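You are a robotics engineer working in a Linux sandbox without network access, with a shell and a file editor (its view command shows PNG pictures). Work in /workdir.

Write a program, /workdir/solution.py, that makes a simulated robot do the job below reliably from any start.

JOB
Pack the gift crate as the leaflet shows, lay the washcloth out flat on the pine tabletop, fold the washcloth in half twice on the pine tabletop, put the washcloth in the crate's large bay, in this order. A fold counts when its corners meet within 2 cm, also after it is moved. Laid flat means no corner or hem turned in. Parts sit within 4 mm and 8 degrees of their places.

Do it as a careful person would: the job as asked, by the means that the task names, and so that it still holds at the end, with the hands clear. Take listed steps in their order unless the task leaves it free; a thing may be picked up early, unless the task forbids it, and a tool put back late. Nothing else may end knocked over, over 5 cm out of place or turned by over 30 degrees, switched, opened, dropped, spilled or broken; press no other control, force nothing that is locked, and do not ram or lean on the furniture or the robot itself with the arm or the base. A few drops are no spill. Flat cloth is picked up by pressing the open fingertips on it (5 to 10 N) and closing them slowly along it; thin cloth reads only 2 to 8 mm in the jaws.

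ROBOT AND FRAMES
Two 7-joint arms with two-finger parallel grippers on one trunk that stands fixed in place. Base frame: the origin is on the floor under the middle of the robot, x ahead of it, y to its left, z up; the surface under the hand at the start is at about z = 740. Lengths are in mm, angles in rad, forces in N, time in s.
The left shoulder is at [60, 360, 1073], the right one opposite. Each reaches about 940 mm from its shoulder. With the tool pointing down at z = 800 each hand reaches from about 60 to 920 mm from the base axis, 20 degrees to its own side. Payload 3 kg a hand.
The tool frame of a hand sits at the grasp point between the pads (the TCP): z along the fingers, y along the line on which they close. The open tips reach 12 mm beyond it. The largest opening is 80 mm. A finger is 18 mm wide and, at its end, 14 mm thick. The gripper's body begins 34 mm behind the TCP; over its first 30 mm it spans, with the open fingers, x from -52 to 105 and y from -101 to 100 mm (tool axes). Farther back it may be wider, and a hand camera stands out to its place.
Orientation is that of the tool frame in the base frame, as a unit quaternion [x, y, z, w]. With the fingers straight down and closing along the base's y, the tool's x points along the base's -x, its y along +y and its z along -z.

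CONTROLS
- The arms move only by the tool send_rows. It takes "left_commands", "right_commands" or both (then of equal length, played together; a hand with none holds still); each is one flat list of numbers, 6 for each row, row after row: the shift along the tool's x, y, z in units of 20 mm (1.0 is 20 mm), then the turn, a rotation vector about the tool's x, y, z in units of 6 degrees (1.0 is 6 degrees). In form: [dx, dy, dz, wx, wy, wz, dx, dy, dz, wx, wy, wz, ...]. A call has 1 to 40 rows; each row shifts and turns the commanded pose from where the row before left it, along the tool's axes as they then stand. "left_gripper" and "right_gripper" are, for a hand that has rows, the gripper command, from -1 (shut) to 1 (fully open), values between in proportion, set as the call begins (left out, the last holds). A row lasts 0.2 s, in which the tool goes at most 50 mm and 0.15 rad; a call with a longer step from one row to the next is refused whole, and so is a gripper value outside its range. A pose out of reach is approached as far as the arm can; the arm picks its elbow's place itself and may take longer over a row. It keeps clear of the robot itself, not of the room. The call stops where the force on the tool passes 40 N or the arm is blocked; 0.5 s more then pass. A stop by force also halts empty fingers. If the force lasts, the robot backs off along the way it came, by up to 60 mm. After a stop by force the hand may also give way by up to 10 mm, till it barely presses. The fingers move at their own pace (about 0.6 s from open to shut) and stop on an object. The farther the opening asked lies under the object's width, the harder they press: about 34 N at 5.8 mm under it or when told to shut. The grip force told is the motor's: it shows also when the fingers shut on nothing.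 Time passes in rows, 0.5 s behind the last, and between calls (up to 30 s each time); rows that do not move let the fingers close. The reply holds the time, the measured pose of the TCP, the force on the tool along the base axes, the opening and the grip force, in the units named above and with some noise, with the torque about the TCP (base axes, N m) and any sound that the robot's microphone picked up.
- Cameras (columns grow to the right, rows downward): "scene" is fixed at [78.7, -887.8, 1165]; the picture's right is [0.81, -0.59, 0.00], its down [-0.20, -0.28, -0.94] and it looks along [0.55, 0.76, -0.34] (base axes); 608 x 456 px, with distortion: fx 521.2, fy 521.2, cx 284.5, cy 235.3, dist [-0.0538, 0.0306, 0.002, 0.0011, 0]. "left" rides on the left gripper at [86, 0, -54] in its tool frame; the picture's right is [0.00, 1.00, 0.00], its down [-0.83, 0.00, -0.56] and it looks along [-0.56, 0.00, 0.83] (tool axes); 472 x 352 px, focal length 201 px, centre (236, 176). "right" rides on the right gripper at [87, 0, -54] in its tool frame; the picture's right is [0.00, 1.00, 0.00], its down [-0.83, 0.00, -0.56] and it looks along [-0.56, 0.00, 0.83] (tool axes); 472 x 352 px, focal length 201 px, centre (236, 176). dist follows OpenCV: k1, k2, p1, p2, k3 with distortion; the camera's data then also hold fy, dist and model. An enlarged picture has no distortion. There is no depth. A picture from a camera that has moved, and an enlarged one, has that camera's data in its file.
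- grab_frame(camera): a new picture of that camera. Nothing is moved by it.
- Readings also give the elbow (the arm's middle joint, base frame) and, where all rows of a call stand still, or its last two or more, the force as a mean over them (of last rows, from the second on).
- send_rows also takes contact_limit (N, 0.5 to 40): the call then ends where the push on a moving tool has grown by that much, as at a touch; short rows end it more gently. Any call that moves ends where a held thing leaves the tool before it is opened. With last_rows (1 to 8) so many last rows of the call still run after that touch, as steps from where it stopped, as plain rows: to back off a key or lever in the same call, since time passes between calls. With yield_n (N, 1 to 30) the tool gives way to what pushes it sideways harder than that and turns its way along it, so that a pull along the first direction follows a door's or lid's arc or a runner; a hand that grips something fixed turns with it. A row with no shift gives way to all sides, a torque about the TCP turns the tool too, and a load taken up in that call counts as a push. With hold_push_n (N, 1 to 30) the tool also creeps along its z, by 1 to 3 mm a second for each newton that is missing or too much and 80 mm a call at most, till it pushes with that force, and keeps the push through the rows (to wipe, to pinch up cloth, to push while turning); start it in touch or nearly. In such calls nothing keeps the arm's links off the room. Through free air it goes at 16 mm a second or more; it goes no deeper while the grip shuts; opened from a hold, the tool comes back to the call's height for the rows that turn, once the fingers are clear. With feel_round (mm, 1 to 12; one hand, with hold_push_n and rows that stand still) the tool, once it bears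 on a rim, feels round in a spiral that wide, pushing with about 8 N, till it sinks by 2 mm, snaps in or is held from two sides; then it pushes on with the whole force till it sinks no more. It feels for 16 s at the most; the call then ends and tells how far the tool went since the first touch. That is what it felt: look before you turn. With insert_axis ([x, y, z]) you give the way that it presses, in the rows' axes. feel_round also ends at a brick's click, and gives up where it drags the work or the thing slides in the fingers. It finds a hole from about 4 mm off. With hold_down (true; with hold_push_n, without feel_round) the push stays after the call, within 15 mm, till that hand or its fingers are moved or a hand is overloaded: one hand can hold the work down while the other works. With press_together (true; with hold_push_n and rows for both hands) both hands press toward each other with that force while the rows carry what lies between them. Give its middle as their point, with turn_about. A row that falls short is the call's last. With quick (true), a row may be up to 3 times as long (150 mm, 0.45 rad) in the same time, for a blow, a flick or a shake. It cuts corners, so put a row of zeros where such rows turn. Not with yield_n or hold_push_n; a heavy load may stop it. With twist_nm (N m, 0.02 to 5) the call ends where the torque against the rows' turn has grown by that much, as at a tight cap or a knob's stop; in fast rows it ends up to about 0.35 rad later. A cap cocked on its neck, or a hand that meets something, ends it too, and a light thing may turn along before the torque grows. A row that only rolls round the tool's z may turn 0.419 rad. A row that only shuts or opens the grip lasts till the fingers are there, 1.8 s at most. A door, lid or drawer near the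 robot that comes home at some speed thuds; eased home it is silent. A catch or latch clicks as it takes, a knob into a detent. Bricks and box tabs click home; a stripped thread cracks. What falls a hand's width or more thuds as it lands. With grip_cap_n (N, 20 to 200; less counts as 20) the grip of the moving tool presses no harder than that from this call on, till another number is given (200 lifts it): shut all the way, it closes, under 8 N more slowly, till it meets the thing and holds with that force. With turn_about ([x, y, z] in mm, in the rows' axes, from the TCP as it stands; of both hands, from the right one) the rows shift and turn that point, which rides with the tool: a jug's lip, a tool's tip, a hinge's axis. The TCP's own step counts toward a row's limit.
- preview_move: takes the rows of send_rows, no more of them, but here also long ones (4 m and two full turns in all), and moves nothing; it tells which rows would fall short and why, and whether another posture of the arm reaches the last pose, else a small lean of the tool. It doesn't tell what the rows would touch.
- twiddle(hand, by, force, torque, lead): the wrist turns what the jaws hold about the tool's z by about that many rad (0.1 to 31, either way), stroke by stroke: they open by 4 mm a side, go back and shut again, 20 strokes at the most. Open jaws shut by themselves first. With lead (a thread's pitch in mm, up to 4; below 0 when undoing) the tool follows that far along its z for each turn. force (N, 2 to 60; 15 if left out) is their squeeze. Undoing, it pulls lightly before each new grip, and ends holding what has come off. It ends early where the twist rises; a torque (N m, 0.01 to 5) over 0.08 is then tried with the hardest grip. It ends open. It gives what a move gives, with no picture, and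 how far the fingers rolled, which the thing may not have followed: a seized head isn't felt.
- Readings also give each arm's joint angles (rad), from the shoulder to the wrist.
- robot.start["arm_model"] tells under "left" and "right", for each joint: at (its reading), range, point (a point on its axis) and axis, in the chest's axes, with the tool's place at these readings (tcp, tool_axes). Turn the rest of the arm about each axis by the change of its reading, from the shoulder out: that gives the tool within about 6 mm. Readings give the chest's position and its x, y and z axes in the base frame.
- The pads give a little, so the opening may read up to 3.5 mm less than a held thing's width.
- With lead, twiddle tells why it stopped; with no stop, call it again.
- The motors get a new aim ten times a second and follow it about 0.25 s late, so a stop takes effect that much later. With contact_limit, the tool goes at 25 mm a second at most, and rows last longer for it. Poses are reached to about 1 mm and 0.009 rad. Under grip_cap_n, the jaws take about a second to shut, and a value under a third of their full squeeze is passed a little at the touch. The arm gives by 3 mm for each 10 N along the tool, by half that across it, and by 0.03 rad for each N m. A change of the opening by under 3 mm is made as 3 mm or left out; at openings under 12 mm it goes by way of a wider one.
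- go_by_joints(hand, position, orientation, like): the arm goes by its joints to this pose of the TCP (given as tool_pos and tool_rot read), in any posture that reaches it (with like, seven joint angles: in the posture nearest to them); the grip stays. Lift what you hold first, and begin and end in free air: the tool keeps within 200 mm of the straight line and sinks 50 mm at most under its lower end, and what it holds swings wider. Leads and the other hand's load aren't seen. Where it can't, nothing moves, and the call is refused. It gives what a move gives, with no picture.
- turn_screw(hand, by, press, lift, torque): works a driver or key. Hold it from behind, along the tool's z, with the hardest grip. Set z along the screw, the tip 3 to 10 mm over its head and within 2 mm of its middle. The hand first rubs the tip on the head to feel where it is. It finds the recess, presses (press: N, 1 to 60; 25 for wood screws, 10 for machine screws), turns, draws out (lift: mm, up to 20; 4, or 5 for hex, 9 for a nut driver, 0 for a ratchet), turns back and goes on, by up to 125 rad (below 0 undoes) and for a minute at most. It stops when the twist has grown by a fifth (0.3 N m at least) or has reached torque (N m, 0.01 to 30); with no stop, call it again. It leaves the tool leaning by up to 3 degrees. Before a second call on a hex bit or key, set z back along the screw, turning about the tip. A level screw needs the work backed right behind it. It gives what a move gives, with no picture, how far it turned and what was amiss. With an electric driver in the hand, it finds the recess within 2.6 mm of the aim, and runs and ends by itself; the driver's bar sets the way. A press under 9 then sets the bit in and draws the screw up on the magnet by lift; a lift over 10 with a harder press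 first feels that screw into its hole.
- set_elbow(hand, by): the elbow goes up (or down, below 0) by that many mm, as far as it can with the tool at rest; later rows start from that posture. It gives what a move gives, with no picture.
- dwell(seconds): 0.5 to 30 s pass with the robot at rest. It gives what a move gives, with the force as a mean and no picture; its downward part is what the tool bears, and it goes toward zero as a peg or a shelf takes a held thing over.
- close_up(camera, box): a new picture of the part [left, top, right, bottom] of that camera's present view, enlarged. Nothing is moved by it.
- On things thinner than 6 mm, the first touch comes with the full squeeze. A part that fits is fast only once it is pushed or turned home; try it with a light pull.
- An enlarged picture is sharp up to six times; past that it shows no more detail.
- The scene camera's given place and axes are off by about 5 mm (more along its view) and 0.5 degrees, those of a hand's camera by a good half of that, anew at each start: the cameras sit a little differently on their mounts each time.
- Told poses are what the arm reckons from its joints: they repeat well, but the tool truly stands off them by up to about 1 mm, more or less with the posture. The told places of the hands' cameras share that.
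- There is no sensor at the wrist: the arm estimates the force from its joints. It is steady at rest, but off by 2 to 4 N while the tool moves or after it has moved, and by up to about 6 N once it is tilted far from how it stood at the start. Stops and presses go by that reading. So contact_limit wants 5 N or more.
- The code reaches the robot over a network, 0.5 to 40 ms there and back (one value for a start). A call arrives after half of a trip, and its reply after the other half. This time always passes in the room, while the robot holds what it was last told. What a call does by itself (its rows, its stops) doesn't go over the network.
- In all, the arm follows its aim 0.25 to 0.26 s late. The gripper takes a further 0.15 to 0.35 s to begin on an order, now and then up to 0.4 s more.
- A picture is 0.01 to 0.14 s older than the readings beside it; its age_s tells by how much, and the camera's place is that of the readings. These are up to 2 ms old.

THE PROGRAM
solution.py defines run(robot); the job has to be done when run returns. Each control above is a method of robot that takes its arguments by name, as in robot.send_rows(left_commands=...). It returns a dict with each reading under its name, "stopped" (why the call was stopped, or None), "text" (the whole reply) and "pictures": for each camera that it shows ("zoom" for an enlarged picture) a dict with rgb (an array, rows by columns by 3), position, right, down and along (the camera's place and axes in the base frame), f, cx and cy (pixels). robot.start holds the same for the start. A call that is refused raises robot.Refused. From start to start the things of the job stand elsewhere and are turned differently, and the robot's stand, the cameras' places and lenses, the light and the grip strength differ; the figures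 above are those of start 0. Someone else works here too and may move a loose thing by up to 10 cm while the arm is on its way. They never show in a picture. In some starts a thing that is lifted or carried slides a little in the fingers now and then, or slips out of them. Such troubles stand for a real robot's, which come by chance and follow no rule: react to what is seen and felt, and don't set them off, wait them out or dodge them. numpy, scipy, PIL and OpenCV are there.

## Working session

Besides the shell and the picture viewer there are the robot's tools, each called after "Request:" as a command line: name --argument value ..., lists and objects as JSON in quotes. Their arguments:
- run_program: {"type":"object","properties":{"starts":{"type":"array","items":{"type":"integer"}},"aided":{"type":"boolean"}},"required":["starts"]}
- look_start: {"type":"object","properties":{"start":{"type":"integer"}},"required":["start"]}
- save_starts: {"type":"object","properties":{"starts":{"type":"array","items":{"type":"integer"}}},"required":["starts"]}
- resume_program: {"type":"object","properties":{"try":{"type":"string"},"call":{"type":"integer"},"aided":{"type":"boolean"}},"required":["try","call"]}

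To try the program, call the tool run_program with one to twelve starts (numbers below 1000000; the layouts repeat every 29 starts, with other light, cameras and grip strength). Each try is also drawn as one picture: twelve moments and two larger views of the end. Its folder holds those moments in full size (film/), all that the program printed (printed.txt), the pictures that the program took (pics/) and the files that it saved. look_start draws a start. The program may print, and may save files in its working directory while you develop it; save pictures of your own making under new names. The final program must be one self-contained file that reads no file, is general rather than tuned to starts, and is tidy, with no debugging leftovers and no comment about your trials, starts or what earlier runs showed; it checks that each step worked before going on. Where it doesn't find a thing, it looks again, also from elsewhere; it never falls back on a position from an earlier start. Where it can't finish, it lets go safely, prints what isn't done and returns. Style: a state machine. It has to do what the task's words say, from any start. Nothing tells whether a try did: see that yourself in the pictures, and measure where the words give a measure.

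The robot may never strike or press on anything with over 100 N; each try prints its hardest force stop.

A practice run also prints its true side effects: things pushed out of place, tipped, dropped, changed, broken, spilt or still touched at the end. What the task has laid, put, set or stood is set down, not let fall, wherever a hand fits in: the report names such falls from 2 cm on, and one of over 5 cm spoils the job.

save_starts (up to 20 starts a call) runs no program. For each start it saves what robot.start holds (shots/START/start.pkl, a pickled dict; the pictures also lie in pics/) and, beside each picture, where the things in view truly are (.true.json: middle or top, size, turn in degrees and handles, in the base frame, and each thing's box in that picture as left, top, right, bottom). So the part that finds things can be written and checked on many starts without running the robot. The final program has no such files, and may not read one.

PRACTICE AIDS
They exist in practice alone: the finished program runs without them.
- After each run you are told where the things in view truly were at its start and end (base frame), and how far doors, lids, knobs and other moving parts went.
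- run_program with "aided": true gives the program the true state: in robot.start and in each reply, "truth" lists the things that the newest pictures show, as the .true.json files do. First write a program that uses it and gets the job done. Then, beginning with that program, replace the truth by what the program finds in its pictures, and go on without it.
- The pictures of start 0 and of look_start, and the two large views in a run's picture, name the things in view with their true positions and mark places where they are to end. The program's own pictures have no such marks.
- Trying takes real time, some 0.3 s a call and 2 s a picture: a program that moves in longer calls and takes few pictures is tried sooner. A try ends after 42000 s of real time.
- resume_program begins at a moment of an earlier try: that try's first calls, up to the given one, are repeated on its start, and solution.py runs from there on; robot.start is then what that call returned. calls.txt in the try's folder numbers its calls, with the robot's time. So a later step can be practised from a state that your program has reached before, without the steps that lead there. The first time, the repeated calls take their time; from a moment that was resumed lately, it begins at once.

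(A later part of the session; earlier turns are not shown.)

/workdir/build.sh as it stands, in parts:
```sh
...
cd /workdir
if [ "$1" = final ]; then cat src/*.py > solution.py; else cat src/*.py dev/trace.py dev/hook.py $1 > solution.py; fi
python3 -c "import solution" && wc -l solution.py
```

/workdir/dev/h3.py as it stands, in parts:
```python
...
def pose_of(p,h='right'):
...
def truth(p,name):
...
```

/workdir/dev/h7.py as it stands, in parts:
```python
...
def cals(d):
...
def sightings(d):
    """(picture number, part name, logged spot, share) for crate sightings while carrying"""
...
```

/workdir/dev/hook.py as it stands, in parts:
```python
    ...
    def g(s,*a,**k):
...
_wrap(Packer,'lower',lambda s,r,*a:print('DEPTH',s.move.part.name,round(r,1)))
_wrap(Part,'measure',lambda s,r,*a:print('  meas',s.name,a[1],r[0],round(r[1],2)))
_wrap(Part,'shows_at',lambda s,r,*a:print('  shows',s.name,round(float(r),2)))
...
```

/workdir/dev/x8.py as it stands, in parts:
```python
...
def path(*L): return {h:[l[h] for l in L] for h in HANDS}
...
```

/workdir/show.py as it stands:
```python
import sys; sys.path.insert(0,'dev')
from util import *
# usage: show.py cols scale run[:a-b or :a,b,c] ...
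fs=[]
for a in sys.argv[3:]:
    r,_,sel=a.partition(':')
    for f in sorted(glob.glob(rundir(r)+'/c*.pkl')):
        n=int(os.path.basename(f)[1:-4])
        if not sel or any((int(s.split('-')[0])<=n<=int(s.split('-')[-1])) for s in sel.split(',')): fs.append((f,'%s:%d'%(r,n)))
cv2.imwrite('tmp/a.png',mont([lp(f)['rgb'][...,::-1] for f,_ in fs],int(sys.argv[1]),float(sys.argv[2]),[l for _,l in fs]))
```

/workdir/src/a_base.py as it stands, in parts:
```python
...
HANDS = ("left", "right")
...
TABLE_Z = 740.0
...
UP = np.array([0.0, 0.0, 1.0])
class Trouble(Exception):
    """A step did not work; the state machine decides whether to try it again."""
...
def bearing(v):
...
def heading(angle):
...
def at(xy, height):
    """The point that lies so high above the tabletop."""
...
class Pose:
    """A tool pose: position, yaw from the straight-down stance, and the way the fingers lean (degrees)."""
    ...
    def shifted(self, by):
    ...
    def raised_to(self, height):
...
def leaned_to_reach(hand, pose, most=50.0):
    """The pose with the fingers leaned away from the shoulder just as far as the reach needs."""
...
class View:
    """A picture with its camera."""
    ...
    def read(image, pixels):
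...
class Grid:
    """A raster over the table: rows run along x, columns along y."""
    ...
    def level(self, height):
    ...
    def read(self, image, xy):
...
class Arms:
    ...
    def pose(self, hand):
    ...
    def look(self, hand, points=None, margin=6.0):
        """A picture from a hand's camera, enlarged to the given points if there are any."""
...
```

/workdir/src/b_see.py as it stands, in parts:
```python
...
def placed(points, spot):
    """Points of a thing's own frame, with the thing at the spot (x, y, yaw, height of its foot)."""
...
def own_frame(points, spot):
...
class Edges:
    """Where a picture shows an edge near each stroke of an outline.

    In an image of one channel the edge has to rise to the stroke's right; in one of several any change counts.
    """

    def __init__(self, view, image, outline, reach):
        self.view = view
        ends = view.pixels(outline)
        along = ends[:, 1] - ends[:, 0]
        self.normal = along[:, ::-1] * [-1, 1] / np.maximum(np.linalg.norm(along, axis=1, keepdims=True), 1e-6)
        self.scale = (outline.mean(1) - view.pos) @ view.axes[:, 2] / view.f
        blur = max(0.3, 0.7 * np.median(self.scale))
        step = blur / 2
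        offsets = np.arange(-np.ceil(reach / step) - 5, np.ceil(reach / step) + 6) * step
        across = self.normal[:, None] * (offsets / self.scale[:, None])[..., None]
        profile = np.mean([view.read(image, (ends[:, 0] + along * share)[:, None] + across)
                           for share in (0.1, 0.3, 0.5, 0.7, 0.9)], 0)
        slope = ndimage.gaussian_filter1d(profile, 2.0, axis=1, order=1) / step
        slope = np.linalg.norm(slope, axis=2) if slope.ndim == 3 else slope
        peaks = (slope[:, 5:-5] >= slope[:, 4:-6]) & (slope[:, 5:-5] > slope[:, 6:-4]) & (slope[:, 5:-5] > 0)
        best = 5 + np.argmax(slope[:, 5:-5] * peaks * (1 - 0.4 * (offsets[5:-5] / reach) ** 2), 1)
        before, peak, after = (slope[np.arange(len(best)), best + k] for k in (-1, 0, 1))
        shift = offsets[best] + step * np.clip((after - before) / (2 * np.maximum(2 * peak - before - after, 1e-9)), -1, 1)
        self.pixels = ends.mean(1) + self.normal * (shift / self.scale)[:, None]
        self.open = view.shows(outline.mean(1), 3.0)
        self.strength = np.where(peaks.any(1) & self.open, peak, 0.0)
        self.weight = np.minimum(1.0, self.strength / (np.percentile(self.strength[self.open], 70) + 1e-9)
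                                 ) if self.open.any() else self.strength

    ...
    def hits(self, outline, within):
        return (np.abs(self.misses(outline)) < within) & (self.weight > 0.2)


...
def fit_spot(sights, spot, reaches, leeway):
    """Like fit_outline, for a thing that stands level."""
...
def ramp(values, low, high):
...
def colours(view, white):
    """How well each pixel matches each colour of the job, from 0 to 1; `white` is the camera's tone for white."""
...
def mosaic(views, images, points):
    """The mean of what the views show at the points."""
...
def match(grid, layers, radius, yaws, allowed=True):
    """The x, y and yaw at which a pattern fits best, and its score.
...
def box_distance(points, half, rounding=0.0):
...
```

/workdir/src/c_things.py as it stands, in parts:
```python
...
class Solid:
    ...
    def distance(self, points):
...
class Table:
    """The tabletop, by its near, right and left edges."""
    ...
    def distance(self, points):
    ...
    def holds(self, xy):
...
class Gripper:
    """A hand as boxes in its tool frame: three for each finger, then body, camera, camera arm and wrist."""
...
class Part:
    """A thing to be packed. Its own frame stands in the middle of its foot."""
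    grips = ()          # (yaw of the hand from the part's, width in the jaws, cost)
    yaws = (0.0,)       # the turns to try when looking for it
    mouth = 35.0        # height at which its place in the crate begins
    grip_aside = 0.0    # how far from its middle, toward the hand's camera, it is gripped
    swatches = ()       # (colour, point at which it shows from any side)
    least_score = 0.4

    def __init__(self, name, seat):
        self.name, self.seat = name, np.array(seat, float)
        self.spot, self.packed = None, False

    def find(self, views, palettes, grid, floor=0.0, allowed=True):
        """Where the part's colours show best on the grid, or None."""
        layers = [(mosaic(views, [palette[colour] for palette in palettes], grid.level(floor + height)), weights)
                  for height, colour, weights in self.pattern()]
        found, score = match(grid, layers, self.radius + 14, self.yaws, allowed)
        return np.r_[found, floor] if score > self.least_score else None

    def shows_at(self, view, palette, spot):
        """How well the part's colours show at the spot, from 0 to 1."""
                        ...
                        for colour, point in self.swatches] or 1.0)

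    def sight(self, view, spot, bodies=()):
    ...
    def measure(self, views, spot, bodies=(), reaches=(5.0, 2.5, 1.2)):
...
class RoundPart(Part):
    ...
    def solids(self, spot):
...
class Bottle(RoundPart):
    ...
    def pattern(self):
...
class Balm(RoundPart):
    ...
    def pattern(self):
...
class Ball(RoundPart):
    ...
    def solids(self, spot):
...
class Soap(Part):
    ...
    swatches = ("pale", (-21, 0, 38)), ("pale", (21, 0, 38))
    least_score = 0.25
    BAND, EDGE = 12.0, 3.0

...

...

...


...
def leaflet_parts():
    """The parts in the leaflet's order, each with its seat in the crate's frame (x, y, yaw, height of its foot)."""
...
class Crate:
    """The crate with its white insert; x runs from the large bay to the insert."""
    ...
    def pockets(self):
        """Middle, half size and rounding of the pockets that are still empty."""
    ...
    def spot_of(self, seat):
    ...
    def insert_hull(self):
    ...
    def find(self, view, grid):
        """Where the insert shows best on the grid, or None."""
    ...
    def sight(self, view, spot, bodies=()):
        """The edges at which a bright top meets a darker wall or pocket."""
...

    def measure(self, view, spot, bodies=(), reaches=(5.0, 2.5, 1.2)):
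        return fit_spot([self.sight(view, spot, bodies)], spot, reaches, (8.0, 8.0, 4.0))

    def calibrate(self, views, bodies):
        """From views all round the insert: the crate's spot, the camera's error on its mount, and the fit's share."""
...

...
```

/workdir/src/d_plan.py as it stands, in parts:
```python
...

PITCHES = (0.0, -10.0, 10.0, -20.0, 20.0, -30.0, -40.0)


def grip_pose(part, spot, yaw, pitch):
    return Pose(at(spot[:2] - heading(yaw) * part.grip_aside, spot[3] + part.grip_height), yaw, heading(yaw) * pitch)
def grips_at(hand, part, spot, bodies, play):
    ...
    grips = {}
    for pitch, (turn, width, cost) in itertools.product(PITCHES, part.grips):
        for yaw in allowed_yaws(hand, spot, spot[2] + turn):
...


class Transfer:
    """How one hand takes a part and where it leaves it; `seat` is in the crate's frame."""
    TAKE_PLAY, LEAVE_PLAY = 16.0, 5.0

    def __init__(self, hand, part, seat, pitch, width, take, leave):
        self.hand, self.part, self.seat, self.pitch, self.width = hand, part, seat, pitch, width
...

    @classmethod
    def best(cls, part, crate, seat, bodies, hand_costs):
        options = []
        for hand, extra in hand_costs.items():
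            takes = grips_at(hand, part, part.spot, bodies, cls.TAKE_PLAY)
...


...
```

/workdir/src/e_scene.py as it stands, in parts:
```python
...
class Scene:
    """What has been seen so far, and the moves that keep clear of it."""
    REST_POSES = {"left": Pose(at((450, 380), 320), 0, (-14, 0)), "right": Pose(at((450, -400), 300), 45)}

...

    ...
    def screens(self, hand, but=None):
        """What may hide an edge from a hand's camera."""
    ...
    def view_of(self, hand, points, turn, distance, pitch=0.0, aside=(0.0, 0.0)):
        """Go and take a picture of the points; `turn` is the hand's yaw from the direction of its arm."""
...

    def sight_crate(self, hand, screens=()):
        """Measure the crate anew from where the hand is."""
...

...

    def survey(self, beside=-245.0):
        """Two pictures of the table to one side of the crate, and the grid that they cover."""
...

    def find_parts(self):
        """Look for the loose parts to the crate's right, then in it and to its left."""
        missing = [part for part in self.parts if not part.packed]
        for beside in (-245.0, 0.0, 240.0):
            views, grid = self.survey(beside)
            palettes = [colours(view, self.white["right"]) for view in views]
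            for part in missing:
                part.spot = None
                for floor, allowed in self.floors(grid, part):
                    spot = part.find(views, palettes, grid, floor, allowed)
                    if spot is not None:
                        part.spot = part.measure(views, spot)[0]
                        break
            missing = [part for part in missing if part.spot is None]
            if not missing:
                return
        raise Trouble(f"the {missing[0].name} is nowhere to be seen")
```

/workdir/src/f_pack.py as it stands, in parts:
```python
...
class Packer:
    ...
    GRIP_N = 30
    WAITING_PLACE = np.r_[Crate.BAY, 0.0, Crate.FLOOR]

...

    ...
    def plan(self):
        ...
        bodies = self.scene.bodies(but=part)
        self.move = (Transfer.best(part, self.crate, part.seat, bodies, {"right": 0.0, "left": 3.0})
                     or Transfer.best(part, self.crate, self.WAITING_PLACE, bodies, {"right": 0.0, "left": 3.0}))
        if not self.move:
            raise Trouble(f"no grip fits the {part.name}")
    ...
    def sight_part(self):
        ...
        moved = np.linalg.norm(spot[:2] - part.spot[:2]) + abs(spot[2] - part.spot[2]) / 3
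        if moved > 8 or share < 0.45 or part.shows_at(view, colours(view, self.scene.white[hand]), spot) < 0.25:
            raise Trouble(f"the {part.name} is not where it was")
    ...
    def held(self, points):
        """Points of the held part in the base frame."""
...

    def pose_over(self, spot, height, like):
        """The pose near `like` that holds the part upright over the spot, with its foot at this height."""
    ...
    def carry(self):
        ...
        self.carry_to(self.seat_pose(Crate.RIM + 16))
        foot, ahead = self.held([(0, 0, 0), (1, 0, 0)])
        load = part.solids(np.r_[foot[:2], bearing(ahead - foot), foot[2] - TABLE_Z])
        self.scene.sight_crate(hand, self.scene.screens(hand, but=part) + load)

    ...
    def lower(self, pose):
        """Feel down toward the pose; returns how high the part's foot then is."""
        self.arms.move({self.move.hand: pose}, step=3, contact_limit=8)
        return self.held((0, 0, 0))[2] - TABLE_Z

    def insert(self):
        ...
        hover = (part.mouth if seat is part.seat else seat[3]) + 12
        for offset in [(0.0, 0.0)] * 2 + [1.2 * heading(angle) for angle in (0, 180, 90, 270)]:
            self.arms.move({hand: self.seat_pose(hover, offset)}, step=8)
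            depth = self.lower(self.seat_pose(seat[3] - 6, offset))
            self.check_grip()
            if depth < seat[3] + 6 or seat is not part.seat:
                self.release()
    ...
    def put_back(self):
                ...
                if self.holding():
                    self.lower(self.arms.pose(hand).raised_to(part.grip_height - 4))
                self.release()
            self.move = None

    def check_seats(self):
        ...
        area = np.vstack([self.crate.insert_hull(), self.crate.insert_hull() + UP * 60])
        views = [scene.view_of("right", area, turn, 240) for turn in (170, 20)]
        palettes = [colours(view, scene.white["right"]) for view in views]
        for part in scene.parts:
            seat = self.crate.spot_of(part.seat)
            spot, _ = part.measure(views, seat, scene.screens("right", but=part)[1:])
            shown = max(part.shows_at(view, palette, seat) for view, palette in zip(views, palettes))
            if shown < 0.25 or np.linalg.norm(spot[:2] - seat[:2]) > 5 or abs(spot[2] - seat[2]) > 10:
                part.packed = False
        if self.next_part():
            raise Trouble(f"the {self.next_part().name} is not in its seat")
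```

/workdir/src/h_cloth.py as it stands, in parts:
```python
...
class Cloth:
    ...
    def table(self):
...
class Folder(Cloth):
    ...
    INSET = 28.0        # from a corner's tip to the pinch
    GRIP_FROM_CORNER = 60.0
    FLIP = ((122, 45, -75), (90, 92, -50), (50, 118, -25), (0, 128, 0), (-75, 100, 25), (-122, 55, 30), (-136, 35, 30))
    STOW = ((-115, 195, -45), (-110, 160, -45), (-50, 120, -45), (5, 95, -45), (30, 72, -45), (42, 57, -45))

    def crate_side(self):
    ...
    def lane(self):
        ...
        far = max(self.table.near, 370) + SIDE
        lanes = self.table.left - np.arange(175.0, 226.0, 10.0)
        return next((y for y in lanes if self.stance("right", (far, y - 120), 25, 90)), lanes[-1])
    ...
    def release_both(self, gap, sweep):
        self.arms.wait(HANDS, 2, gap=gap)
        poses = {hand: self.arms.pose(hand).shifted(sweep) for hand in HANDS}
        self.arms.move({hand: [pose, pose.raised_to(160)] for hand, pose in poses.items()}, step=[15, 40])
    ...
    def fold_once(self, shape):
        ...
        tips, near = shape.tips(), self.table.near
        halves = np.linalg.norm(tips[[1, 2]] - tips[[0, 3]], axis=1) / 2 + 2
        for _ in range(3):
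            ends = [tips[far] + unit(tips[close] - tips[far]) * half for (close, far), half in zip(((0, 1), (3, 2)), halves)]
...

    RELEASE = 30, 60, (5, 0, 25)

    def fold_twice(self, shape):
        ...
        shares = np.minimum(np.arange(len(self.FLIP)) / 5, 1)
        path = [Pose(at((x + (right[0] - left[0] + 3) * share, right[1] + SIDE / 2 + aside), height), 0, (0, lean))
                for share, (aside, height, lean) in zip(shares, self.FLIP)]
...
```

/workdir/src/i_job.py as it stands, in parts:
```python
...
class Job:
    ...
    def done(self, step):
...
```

View /workdir/tmp/a.png

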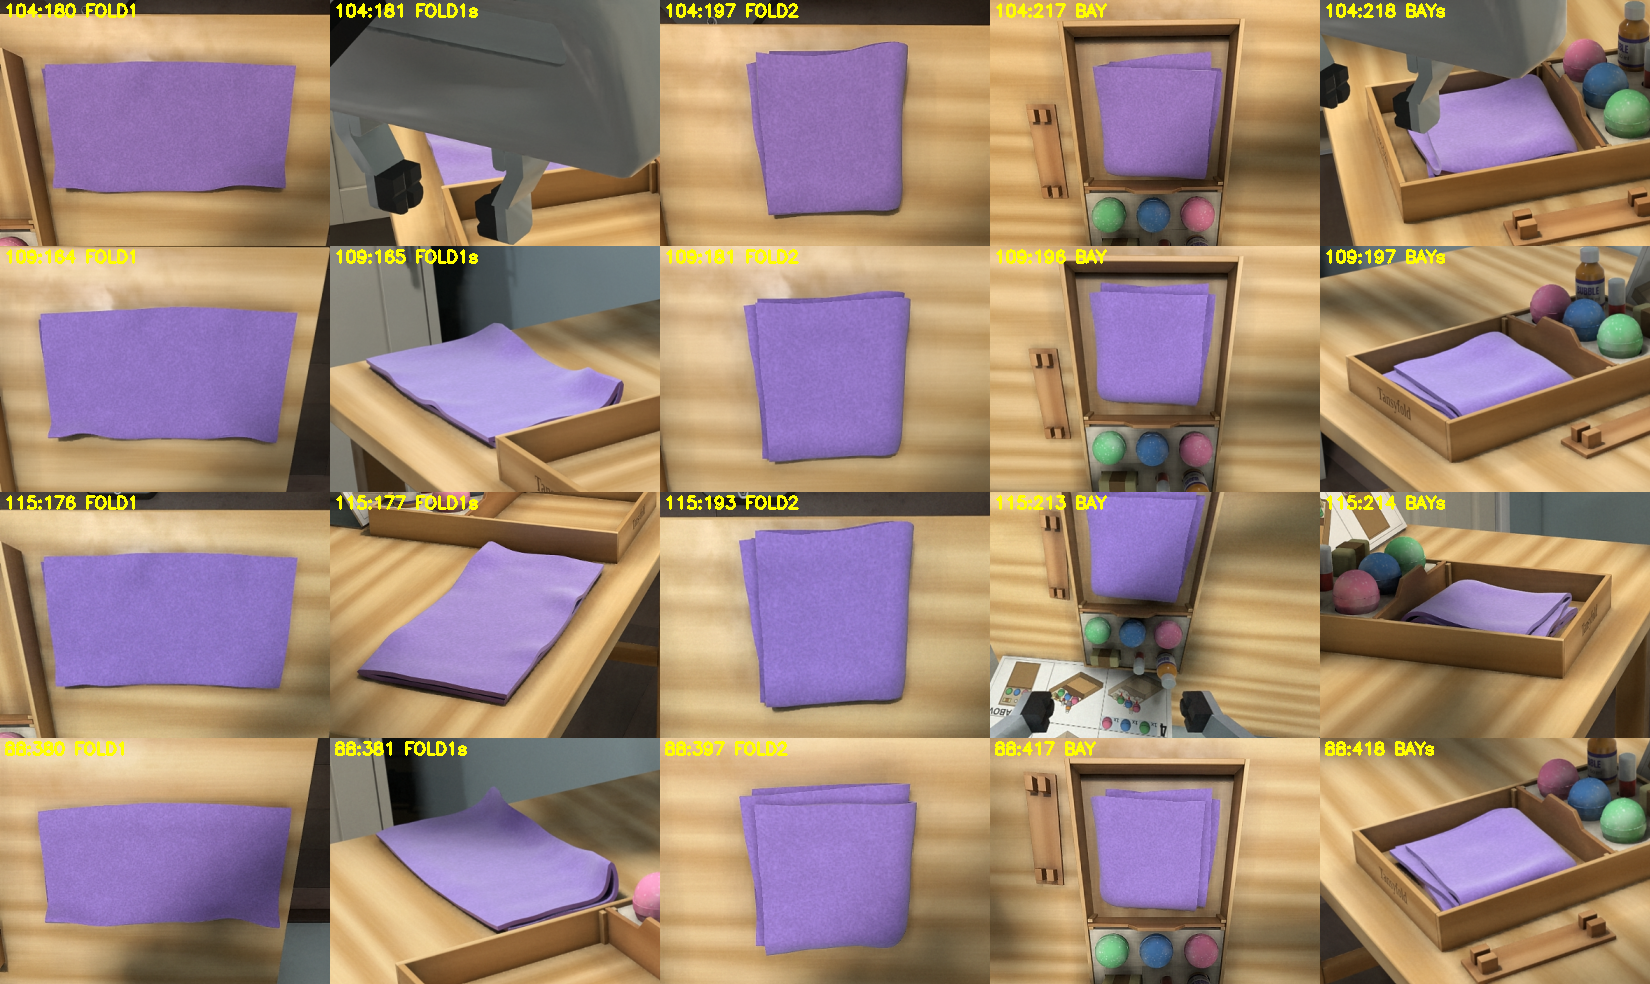

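```bash
cd /workdir && grep -A42 -m1 "^SHAPE" runs/019_start113/printed.txt | grep -v -E "cloth|close_up|grab_fr" | cut -c1-175 | head -26; grep -B8 "^spread:" runs/019_start90/printed.txt | cut -c1-170; grep -B22 "^FOLD1" runs/019_start104/printed.txt | grep -v cloth | cut -c1-170 | sed -n 8,14p
```

```text
SHAPE 0.35 [150. 214. 214. 253.] [26. 16.  3. 46.]
  #127 t224.6 L[16] [738.7,93.2,761.3] y-78.3 l[0.2,-0.1] F[-0.1,-1.1,0.3] g4.6 
  #128 t226.6 L[4] [739.4,92.7,756.4] y-78.3 l[0.2,-0.1] F[-0.2,-0.2,2.1] g3.5 hold_push_n=5
  #129 t230.2 L[15] [542.6,104.9,756.1] y-115.0 l[0.1,-0.2] F[1.4,-1.6,4.6] g3.5 hold_push_n=5
  #130 t234.7 L[20] [704.8,219.9,1056.6] y-0.1 l[-14.6,0.0] F[-0.5,-1.4,-0.3] g80.0 
SHAPE 0.43 [325. 215. 270. 124.] [30.  6. 25. 11.]
  #133 t242.1 L[31] [785.5,196.9,758.2] y-201.8 l[0.1,0.3] F[0.1,-0.1,-0.2] g66.1 
  #134 t243.4 L[4] [785.4,197.1,755.2] y-201.8 l[0.0,0.2] F[0.4,-0.1,3.4] g66.1 hold_push_n=5
  #135 t246.3 L[1] [785.6,197.4,755.2] y-201.7 l[0.4,0.3] F[-0.7,0.0,5.6] g4.1 hold_push_n=5 grip_cap_n=200
HOLD [4.1]
  #136 t247.5 L[3] [783.6,195.9,785.2] y-202.0 l[-0.4,-20.0] F[-0.4,-1.0,-1.4] g4.1 
  #137 t252.9 R[18] [543.1,112.4,758.7] y53.0 l[0.0,0.0] F[1.1,2.0,-0.2] g63.8 
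  #138 t254.3 R[4] [543.1,112.6,755.6] y53.0 l[0.3,-0.1] F[-0.3,0.7,2.7] g64.1 hold_push_n=5
  #139 t256.0 R[1] [544.6,112.8,755.7] y53.0 l[0.2,0.2] F[0.8,0.9,6.2] g4.1 hold_push_n=5 grip_cap_n=200
HOLD [4.1]
  #140 t260.4 L[15] [552.2,311.0,1074.2] y-135.3 l[0.3,-0.4] F[-0.3,-0.5,-0.8] g3.8 R[15] [551.4,82.0,1071.6] y135.0 l[0.0,-0.0] F[1.4,-1.7,0.4] g3.8 
  #141 t261.7 L[4] [552.3,320.6,1074.9] y-134.7 l[-0.0,0.4] F[0.0,-2.0,0.3] g3.8 R[4] [552.4,69.5,1074.9] y135.1 l[-0.1,0.0] F[1.1,4.2,-1.1] g3.8 contact_limit=8
HOLD [3.8, 3.8]
  #142 t268.2 L[28] [769.2,318.2,791.9] y-135.0 l[-0.4,-0.0] F[-0.1,-1.8,-0.5] g3.8 R[28] [770.5,70.6,791.9] y135.3 l[21.3,-7.3] F[1.3,0.3,-0.8] g3.8 
  #143 t270.0 L[2] [769.4,318.9,791.0] y-134.8 l[-0.4,-0.2] F[-0.2,-1.0,0.1] g79.8 R[2] [770.3,70.9,792.6] y135.3 l[21.2,-7.3] F[2.2,0.9,0.1] g79.2 
        ~ crate divider [736, -81, 772] y-89 t0
        ~ bubble bath bottle [832, -12, 806] y-84 t0
        ~ lip balm [832, -62, 793] y58 t0
        ~ guest soap [834, -130, 784] y91 t0
        ~ gift ball [772, -17, 789] y6 t0
        ~ gift ball [772, -79, 789] y-112 t0
        cloth [[544,347,745],[457,290,743],[417,86,743],[623,257,789]] 0.41 792.0 
  #281 t519.2 R[18] [403.4,113.2,759.1] y60.1 l[-0.4,0.0] F[1.6,-1.3,1.7] g63.6 
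        cloth [[544,348,745],[457,290,743],[417,85,743],[623,258,787]] 0.41 792.0 
  #282 t520.5 R[4] [402.9,113.2,756.8] y60.1 l[-0.3,0.1] F[1.3,-1.1,2.5] g63.6 hold_push_n=5
        cloth [[544,348,745],[457,290,743],[417,85,742],[623,258,787]] 0.41 792.0 
  #283 t522.5 R[1] [403.1,113.2,756.6] y60.1 l[-0.1,0.2] F[1.7,-1.3,5.0] g0.0 hold_push_n=5 grip_cap_n=200
        cloth [[544,348,745],[457,290,743],[396,95,742],[623,258,787]] 0.36 792.0 
HOLD [0.0]
spread: the right hand has no proper hold of the washcloth
  #173 t316.6 L[20] [405.2,405.1,902.8] y-90.2 l[-0.2,-0.1] F[-1.4,0.1,-0.3] g4.2 R[20] [404.3,181.6,900.6] y90.2 l[0.0,-0.2] F[-1.2,1.4,0.1] g4.2 
  #174 t320.5 L[17] [619.8,406.5,774.5] y-89.8 l[-0.1,0.2] F[-2.0,-0.2,-0.4] g4.2 R[17] [619.8,183.9,774.3] y90.3 l[-0.1,-0.1] F[-1.4,1.3,-0.1] g4.2 
  #175 t321.8 L[2] [619.7,406.6,774.3] y-89.8 l[-0.1,0.2] F[-1.9,0.5,-0.1] g40.2 R[2] [619.6,183.7,773.8] y90.3 l[-0.1,-0.1] F[-0.9,1.3,-0.1] g40.2 
  #176 t323.1 L[8] [652.7,407.3,777.4] y-89.8 l[-0.2,0.2] F[-2.3,-0.1,-0.2] g40.2 R[8] [649.2,182.8,776.8] y90.3 l[-0.2,0.1] F[-1.1,2.2,0.4] g40.2  TXT right hand out of 
  #177 t327.4 R[16] [445.8,-399.8,1038.2] y44.7 l[0.3,0.4] F[-0.3,1.2,-0.9] g40.2 
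  #178 t331.3 L[17] [654.6,319.6,1060.6] y0.2 l[-13.7,-0.1] F[-0.7,0.2,-0.6] g80.0 
  #179 grab_frame {'camera': 'left'}
```

```bash
cd /workdir && cat > dev/h8.py <<'E'
import sys,re,collections; sys.path.insert(0,'dev')
from h7 import *
R=collections.defaultdict(list)
for d in sorted(glob.glob('runs/019_*')):
    mount,white=cals(d)['right']; fs=sorted(glob.glob(d+'/c[0-9]*.pkl'))[:20]; P=[lp(f) for f in fs]; P=[p for p in P if p['cam']=='right']
    spot=np.array([t for p in P for t in truth(p,'pine gift crate')][0]['centre'])
    vs=[View(p,mount) for p in P[9:11]]; pal=[colours(v,white) for v in vs]; mid=spot[:2]+(-20,-245); g=Grid(mid-(290,200),mid+(290,200),2.)
    ok=Table(spot[0]-210,spot[1]-366,1e4).holds(g.xy)&(box_distance(g.xy-spot[:2],Crate.HALF)>5)&(g.xy[...,0]<spot[0]+180)
    for part in leaflet_parts():
        fl=5. if part.name=='divider' else 0.
        layers=[(mosaic(vs,[q[c] for q in pal],g.level(fl+h)),w) for h,c,w in part.pattern()]
        f,s1=match(g,layers,part.radius+14,part.yaws,ok); f2,s2=match(g,layers,part.radius+14,part.yaws,ok&(np.linalg.norm(g.xy-f[:2],axis=2)>part.radius*2+25))
        row=[s1,s2]
        for c in (f,f2):
            m,sh=part.measure(vs,np.r_[c,fl]); row+=[sh,min(part.shows_at(v,q,m) for v,q in zip(vs,pal))]
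        R[part.name].append(row)
for k,v in R.items():
    v=np.array(v); print(k,'score',np.sort(v[:,0])[[0,1,6]],'false',np.sort(v[:,1])[[6,-2,-1]],'share',v[:,2].min().round(2),v[:,4].max().round(2),'shows',v[:,3].min().round(2),v[:,5].max().round(2))
E
python3 dev/h8.py; grep -B3 -h "^pick: the .* not where" runs/019_start{101,104,115}/printed.txt | grep -E "meas|shows|~" | cut -c1-110; grep -A14 -h "^pick: the .* not where" runs/019_start{101,104,115}/printed.txt | grep -E "meas (pink|blue|soap)" | cut -c1-110; grep -n "close_up" runs/019_start112/printed.txt | tail -4 | cut -c1-30;  grep -n "close_up" runs/019_start58/printed.txt | tail -5 | cut -c1-30
```

```text
divider score [0.34 0.38 0.58] false [0.05 0.06 0.08] share 0.6 0.45 shows 1.0 1.0
soap score [0.76 0.88 0.91] false [0.2  0.24 0.25] share 0.5 0.34 shows 0.6 0.38
lip balm score [0.8  0.81 0.91] false [0.5  0.59 0.62] share 0.4 0.33 shows 0.5 0.5
bottle score [0.81 0.81 0.89] false [0.58 0.6  0.6 ] share 0.33 0.37 shows 0.46 0.42
blue ball score [0.94 0.94 0.99] false [0. 0. 0.] share 0.43 0.46 shows 0.9 0.0
green ball score [0.91 0.97 1.  ] false [0. 0. 0.] share 0.43 0.53 shows 0.99 0.0
pink ball score [0.96 0.98 1.  ] false [0. 0. 0.] share 0.47 0.36 shows 0.89 0.0
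  meas pink ball [ 637.6 -288.7    0.     0. ] [ 638.  -287.9    0.     0. ] 0.42
  meas pink ball [ 637.9 -288.5    0.     0. ] [ 641.2 -292.    -0.     0. ] 0.67
  shows pink ball 0.0
  meas blue ball [ 689.  -262.8   -0.     0. ] [ 692.3 -260.6   -0.     0. ] 0.83
  shows blue ball 0.0
  meas soap [ 731.6 -377.4   33.5    0. ] [ 726.4 -374.3   36.3    0. ] 0.68
  shows soap 0.02
  meas pink ball [ 636.6 -288.3    0.     0. ] [ 637.9 -288.5    0.     0. ] 0.86
  meas pink ball [ 706.7 -339.9    0.     0. ] [ 706.2 -339.8   -0.     0. ] 0.82
  meas blue ball [ 629.4 -243.     0.     0. ] [ 630.1 -241.4    0.     0. ] 0.62
  meas pink ball [ 535.4 -293.     0.     0. ] [ 535.4 -292.6    0.     0. ] 0.67
  meas soap [ 801.9 -398.8   30.     0. ] [ 802.  -400.7   32.2    0. ] 0.61
723:  #426 close_up {'camera':
726:  #428 close_up {'camera':
728:  #430 close_up {'camera':
735:  #432 close_up {'camera':
481:  #303 close_up {'camera':
483:  #305 close_up {'camera':
491:  #307 close_up {'camera':
493:  #309 close_up {'camera':
497:  #311 close_up {'camera':
```

```bash
cd /workdir && python3 show.py 3 1.0 19.58:303,307,309 19.112:424,426,428; grep -m1 -B6 -A3 "^pick: the divider is not in" runs/019_start58/printed.txt | cut -c1-150;  grep "~ crate divider" runs/019_start58/printed.txt | tail -3
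```

```text
  #78 t119.4 R[20] [583.4,-223.2,828.7] y175.8 l[0.0,0.2] F[-1.3,-1.1,0.5] g20.8 
  #79 close_up {'camera': 'right', 'box': [179, 0, 298, 315]}
  meas divider [ 569.9 -222.1   -4.4    5. ] [ 569.8 -223.8   -3.4    5. ] 0.52
  shows divider 1.0
  #80 t121.8 R[9] [583.0,-225.3,790.7] y176.6 l[-0.1,0.2] F[0.6,-0.3,0.6] g20.8 contact_limit=9
  #81 t123.0 R[1] [583.0,-225.3,790.7] y176.6 l[-0.1,0.1] F[0.6,-0.3,0.6] g0.0 grip_cap_n=30
pick: the divider is not in the jaws
  #82 t124.1 R[1] [583.0,-225.3,790.7] y176.6 l[-0.1,0.2] F[0.6,-0.3,0.6] g13.0 
  #83 t125.3 R[3] [583.1,-225.5,828.7] y176.6 l[-0.1,0.2] F[1.7,-1.7,-1.7] g13.0 
  #84 t130.5 R[22] [620.2,-119.8,1079.5] y-0.2 l[0.3,-0.2] F[-0.1,-1.1,-1.5] g80.0 
        ~ crate divider [554, -239, 771] y-3 t0
        ~ crate divider [554, -239, 778] y-3 t0
        ~ crate divider [652, -44, 804] y-90 t2
```

View /workdir/tmp/a.png

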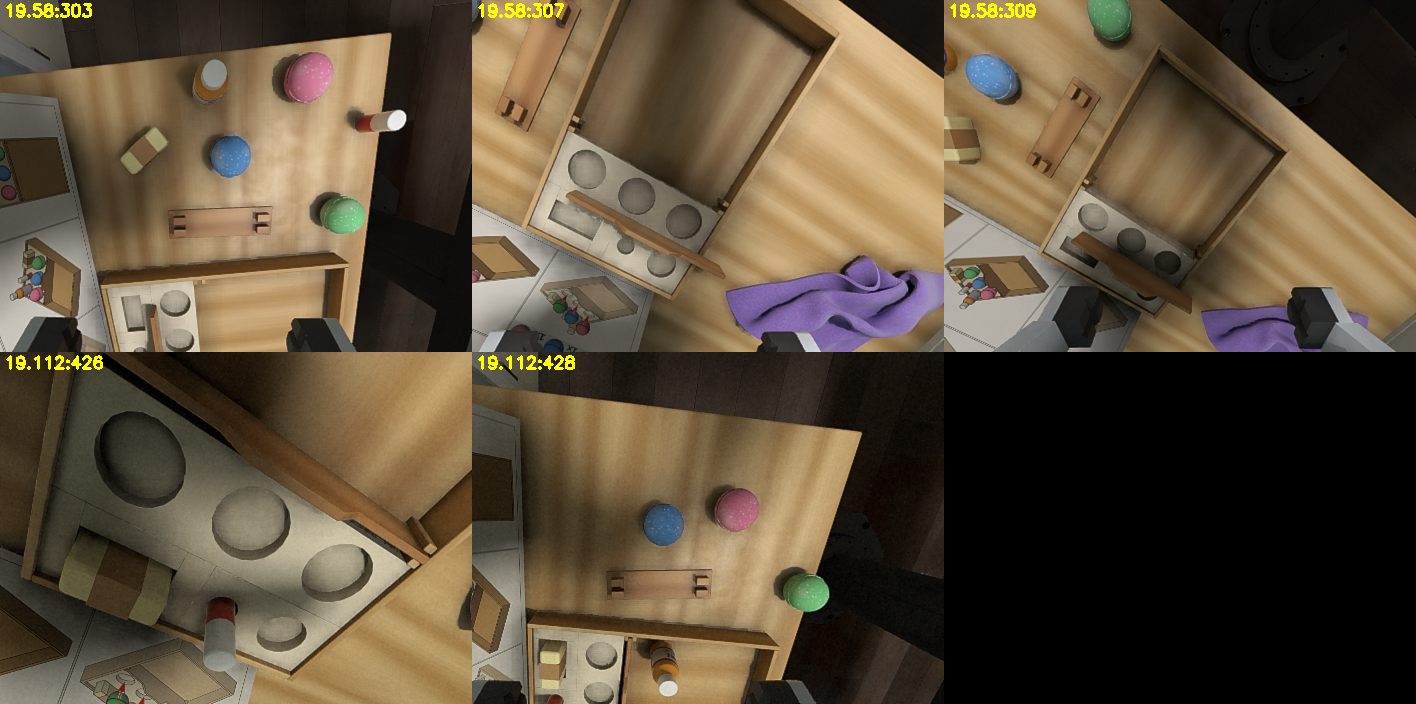

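```bash
cd /workdir && cat > dev/ed.py <<'E'
def edit(name,*pairs):
    import glob
    f=glob.glob(f'/workdir/src/{name}_*.py')[0] if len(name)==1 else name; s=open(f).read()
    for p in pairs:
        if len(p)==2:
            assert s.count(p[0])==1,(name,s.count(p[0]),p[0][:70]); s=s.replace(*p)
        else:
            assert s.count(p[0])==1,(name,s.count(p[0]),p[0][:70]); a=s.index(p[0]); b=s.index(p[1],a+1) if p[1] else len(s); s=s[:a]+p[2]+s[b:]
    open(f,'w').write(s)
E
python3 - <<'E'
import sys; sys.path.insert(0,'dev')
from ed import edit
edit('c',
("    least_score = 0.4\n","    pitches = 0.0, -10.0, 10.0, -20.0, 20.0, -30.0, -40.0      # of the hand that grips it\n    sure_score = 0.72   # of its pattern\n"),
("    def find(self, views, palettes, grid, floor=0.0","    def shows_at",'''    def find(self, views, palettes, grid, floor, likelihood):
        """How surely (1 is sure) and where the part's colours show best on the grid."""
        layers = [(mosaic(views, [palette[colour] for palette in palettes], grid.level(floor + height)), weights)
                  for height, colour, weights in self.pattern()]
        found, score = match(grid, layers, self.radius + 14, self.yaws, likelihood)
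        return score / self.sure_score, np.r_[found, floor]

'''),
("    least_score = 0.25\n    BAND","    sure_score = 0.55\n    BAND"),
("    least_score = 0.25\n    REST","    pitches = 0.0, -10.0, 10.0, -20.0\n    sure_score = 0.3\n    REST"),
("    def measure(self, view, spot, bodies=(), reaches=(5.0, 2.5, 1.2)):\n        return fit_spot([self.sight(view, spot, bodies)]","    def calibrate",'''    def measure(self, view, screens):
        """Its spot, from its own edges and those of the packed parts; screens(part) are what may hide that part."""
        sights = [self.sight(view, self.spot, screens(None))]
        for part in self.parts[1:]:
            if part.packed:
                _, image, outline = part.sight(view, self.spot_of(part.seat), screens(part) + self.solids())
                sights.append((view, image, placed(outline, part.seat) - UP * TABLE_Z))
        return fit_spot(sights, self.spot, (4.0, 2.5, 1.5), (1.5, 1.5, 0.3))

'''))
edit('e',
("    def sight_crate","    def survey",'''    def sight_crate(self, hand, load=()):
        """Measure the crate anew from where the hand is."""
        view = self.arms.look(hand, self.crate.insert_hull())
        spot, share = self.crate.measure(view, lambda part: self.screens(hand, but=part) + list(load))
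        if share < 0.35:
            raise Trouble("the crate is not where it was")
        self.crate.spot = spot

    def floors(self, grid, part):
        """The heights at which a loose part may stand, each with where on the grid."""
        points = grid.level(0.0)
        own = own_frame(points, self.crate.spot)[..., :2]
        beside = self.table.holds(grid.xy) & (box_distance(own, Crate.HALF) > 5) & (self.leaflet.distance(points) > 0)
        if isinstance(part, Divider):
            return [(part.REST, beside), (Crate.INSERT + 3, box_distance(own - (96, 0), (45, 70)) < 0)]
        sunk = np.any([box_distance(own - middle, half, rounding) < 9 - min(part.half)
                       for middle, half, rounding in self.crate.pockets()], 0)
        return [(0.0, beside), (Crate.FLOOR, box_distance(own - Crate.BAY, Crate.BAY_HALF) < -5), (part.seat[3], sunk),
                (Crate.INSERT, (box_distance(own - (98, 0), (60, 98)) < 0) & ~sunk)]

'''),
("    def find_parts",None,'''    def find_parts(self):
        """Look for the loose parts to the crate's right, in it and to its left, till all are found beyond doubt."""
        best = {part: (0.6, None) for part in self.parts if not part.packed}
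        last = next(iter(best)).spot
        for beside in sorted((-245.0, 0.0, 240.0), key=lambda y: y if last is None else abs(self.crate.spot[1] + y - last[1])):
            views, grid = self.survey(beside)
            palettes = [colours(view, self.white["right"]) for view in views]
            for part in [part for part in best if best[part][0] < 1]:
                far = 0.0 if part.spot is None else np.linalg.norm(grid.xy - part.spot[:2], axis=-1)
                for floor, allowed in self.floors(grid, part):
                    score, spot = part.find(views, palettes, grid, floor, allowed * (1 - 0.35 * ramp(far, 110, 150)))
                    if score > best[part][0]:
                        best[part] = score, part.measure(views, spot)[0]
            if all(score >= 1 for score, _ in best.values()):
                break
        for part, (_, spot) in best.items():
            if spot is None:
                raise Trouble(f"the {part.name} is nowhere to be seen")
            part.spot = spot
'''),
('"right": Pose(at((450, -400), 300), 45)}','"right": Pose(at((420, -560), 300), 20)}'))
edit('f',
('''        self.move = (Transfer.best(part, self.crate, part.seat, bodies, {"right": 0.0, "left": 3.0})
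                     or Transfer.best(part, self.crate, self.WAITING_PLACE, bodies, {"right": 0.0, "left": 3.0}))
''','''        self.move = (Transfer.best(part, self.crate, part.seat, bodies)
                     or Transfer.best(part, self.crate, self.WAITING_PLACE, bodies))
'''),
("share < 0.45 or part.shows_at","share < 0.25 or part.shows_at"),
("self.scene.sight_crate(hand, self.scene.screens(hand, but=part) + load)","self.scene.sight_crate(hand, part.solids(self.held_spot()))"),
('''        foot, ahead = self.held([(0, 0, 0), (1, 0, 0)])
        load = part.solids(np.r_[foot[:2], bearing(ahead - foot), foot[2] - TABLE_Z])
''',''),
("    def pose_over(",'''    def held_spot(self):
        foot, ahead = self.held([(0, 0, 0), (1, 0, 0)])
        return np.r_[foot[:2], bearing(ahead - foot), foot[2] - TABLE_Z]

    def pose_over('''),
("return self.held((0, 0, 0))[2] - TABLE_Z","return self.held_spot()[3]"),
("        for offset in [(0.0, 0.0)] * 2 + [1.2 * heading(angle) for angle in (0, 180, 90, 270)]:\n","        for offset in self.SEARCH:\n"),
("    WAITING_PLACE =","""    SEARCH = [np.zeros(2)] * 2 + [radius * heading(angle) for radius, step in ((1.3, 90), (2.5, 45))
                                  for angle in range(0, 360, step)]
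    WAITING_PLACE ="""),
("depth < seat[3] + 6 or","depth < seat[3] + 2 or"),
("""                    self.lower(self.arms.pose(hand).raised_to(part.grip_height - 4))
""","""                    self.lower(self.arms.pose(hand).raised_to(part.grip_height - 4))
                part.spot = np.r_[self.held_spot()[:3], part.spot[3]]
"""),
("""        views = [scene.view_of("right", area, turn, 240) for turn in (170, 20)]
""","""        views = [scene.view_of("right", area, turn, 240) for turn in (170, 20)]
        scene.sight_crate("right")
"""),
("""            spot, _ = part.measure(views, seat, scene.screens("right", but=part)[1:])
""",""),
("""            shown = max(part.shows_at(view, palette, seat) for view, palette in zip(views, palettes))
            if shown < 0.25 or np.linalg.norm(spot[:2] - seat[:2]) > 5 or abs(spot[2] - seat[2]) > 10:
                part.packed = False
""","""            part.packed = max(part.shows_at(view, palette, seat) for view, palette in zip(views, palettes)) > 0.3
"""))
edit('d',("def best(cls, part, crate, seat, bodies, hand_costs):","def best(cls, part, crate, seat, bodies):"),
("hand_costs.items()","cls.HAND_COSTS.items()"),
("    TAKE_PLAY, LEAVE_PLAY = 16.0, 5.0\n","    TAKE_PLAY, LEAVE_PLAY = 16.0, 5.0\n    HAND_COSTS = {\"right\": 0.0, \"left\": 6.0}\n"))
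edit('h',("np.arange(175.0, 226.0, 10.0)","np.arange(175.0, 206.0, 10.0)"),
("axis=1) / 2 + 2\n","axis=1) / 2 + self.CREASE_SHIFT\n"),
("    GRIP_FROM_CORNER = 60.0\n","    GRIP_FROM_CORNER = 60.0\n    CREASE_SHIFT = 4.75, -0.75      # of the first fold's right and left end; evens out how the layers creep later\n    FLIP_SHIFT = -6.0\n"),
("(right[0] - left[0] + 3)","(right[0] - left[0] + self.FLIP_SHIFT)"),
("poses = {hand: self.arms.pose(hand).shifted(sweep) for hand in HANDS}","poses = {hand: leaned_to_reach(hand, self.arms.pose(hand).shifted(sweep), 20) for hand in HANDS}"),
("RELEASE = 30, 60, (5, 0, 25)","RELEASE = 34, 40, (45, 0, 4)"))
edit('dev/hook.py',("print('  meas',s.name,a[1],r[0],round(r[1],2))","print('  meas',s.name,a[1],r[0],round(r[1],2))"))
E
cat > dev/h9.py <<'E'
import sys,re; sys.path.insert(0,'dev')
from h7 import *
E=[];F=[]
for d in sorted(glob.glob('runs/%s_*'%(sys.argv[1:] or ['019'])[0])):
    s=d.split('start')[1]; C=cals(d); o=s; done=set()
    for n,name,spot,share in sightings(d)[::-1]:
        if name in done: continue
        done.add(name)
        p=lp(d+'/c%03d.pkl'%n); t=(truth(p,'pine gift crate') or truth(p,"crate's large bay"))[0]
        c=np.array(t.get('centre') or t.get('top'))[:2]+((64.5,0) if 'bay' in t['name'] else 0)
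        h=p['cam']; v=View(p,C[h][0]); pose,gap=pose_of(p,h); parts=leaflet_parts(); cr=Crate(parts)
        for q in parts:
            if q.name==name: break
            q.packed=True
        yaw=pose.yaw+(90 if gap>50 else 0)
        load=q.solids(np.r_[pose.pos[:2]+heading(pose.yaw)*q.grip_aside,yaw,pose.pos[2]-740-q.grip_height])
        scr=lambda but:[Gripper(pose,gap)]+load+[x for a in parts if a.packed and a is not but for x in a.solids(cr.spot_of(a.seat))]
        cr.spot=np.r_[c+(1,1.5),0,0]; f,sh=cr.measure(v,scr); E.append([*(cr.spot_of(q.seat)[:2]*0+placed(np.r_[q.seat[:2],0],f)[:2]-c-q.seat[:2]),f[2],sh])
        if abs(np.array(E[-1][:2])).max()>1.6 or sh<.55: print(s,name,np.array(E[-1]))
        for sft in ((40,25),(0,-50),(-60,0)):
            cr.spot=np.r_[c+sft,0,0]; F.append(cr.measure(v,scr)[1])
E=np.array(E); print(E.mean(0),E.std(0),np.percentile(F,[50,75,90,97]))
E
python3 dev/h9.py
```

```text
102 bottle [-1.68 -0.31 -0.03  0.83]
102 lip balm [-1.69  0.06 -0.13  0.91]
102 soap [-1.88  0.43 -0.04  0.85]
108 bottle [0.17 1.69 0.07 0.92]
109 pink ball [ 0.37  3.97 -0.71  0.72]
109 green ball [-0.01  2.    0.14  0.69]
109 blue ball [-0.3   2.56  0.28  0.75]
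109 bottle [-0.39  2.32  0.2   0.79]
109 lip balm [-0.94  2.27  0.15  0.72]
109 soap [-0.63  1.72  0.1   0.97]
109 divider [-0.71  2.15  0.08  0.98]
112 bottle [ 1.64  0.98 -0.14  0.83]
88 pink ball [ 0.2  -1.98 -0.61  0.64]
88 green ball [-1.61 -1.64 -0.66  0.83]
88 bottle [ 0.22 -3.11 -0.79  0.62]
88 lip balm [-0.3  -3.09 -0.47  0.89]
88 soap [-1.06 -2.31 -0.27  0.99]
90 pink ball [ 0.31  1.78 -0.13  0.6 ]
90 green ball [-0.58  1.65  0.04  0.56]
90 lip balm [-0.55  1.8   0.26  0.84]
94 green ball [-0.05 -1.81 -0.21  0.71]
[-0.13  0.02 -0.06  0.84] [0.77 1.32 0.25 0.12] [0.41 0.48 0.53 0.58]
```

```bash
cd /workdir && python3 - <<'E'
import sys; sys.path.insert(0,'dev')
from ed import edit
edit('b',("""        self.weight = np.minimum(1.0, self""","""        self.distinct = self.strength * blur > self.CONTRAST * (1.0 if image.ndim == 3 else profile.mean(1))
        self.weight = np.minimum(1.0, self"""),
("& (self.weight > 0.2)","& self.distinct"),
('''any change counts.
    """
''','''any change counts.
    """
    CONTRAST = 0.015
'''))
edit('d',("PITCHES = (0.0, -10.0, 10.0, -20.0, 20.0, -30.0, -40.0)\n\n\n",""),("product(PITCHES,","product(part.pitches,"))
edit('dev/h9.py',("E=[];F=[]","E=[];F=[]; Edges.CONTRAST=float(sys.argv[2])"),("        if abs(np.array(E[-1][:2])).max()>1.6 or sh<.55: print(s,name,np.array(E[-1]))\n",""),("print(E.mean(0),E.std(0),","print(np.sort(E[:,3])[[0,1,2,3,5,10,30]],"))
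E
for c in 0.012 0.02 0.03; do python3 dev/h9.py 019 $c; done
```

```text
[0.59 0.61 0.62 0.64 0.67 0.71 0.86] [0.26 0.33 0.39 0.5 ]
[0.57 0.58 0.61 0.64 0.66 0.7  0.84] [0.2  0.26 0.33 0.45]
[0.55 0.57 0.59 0.63 0.64 0.69 0.84] [0.16 0.21 0.27 0.4 ]
```

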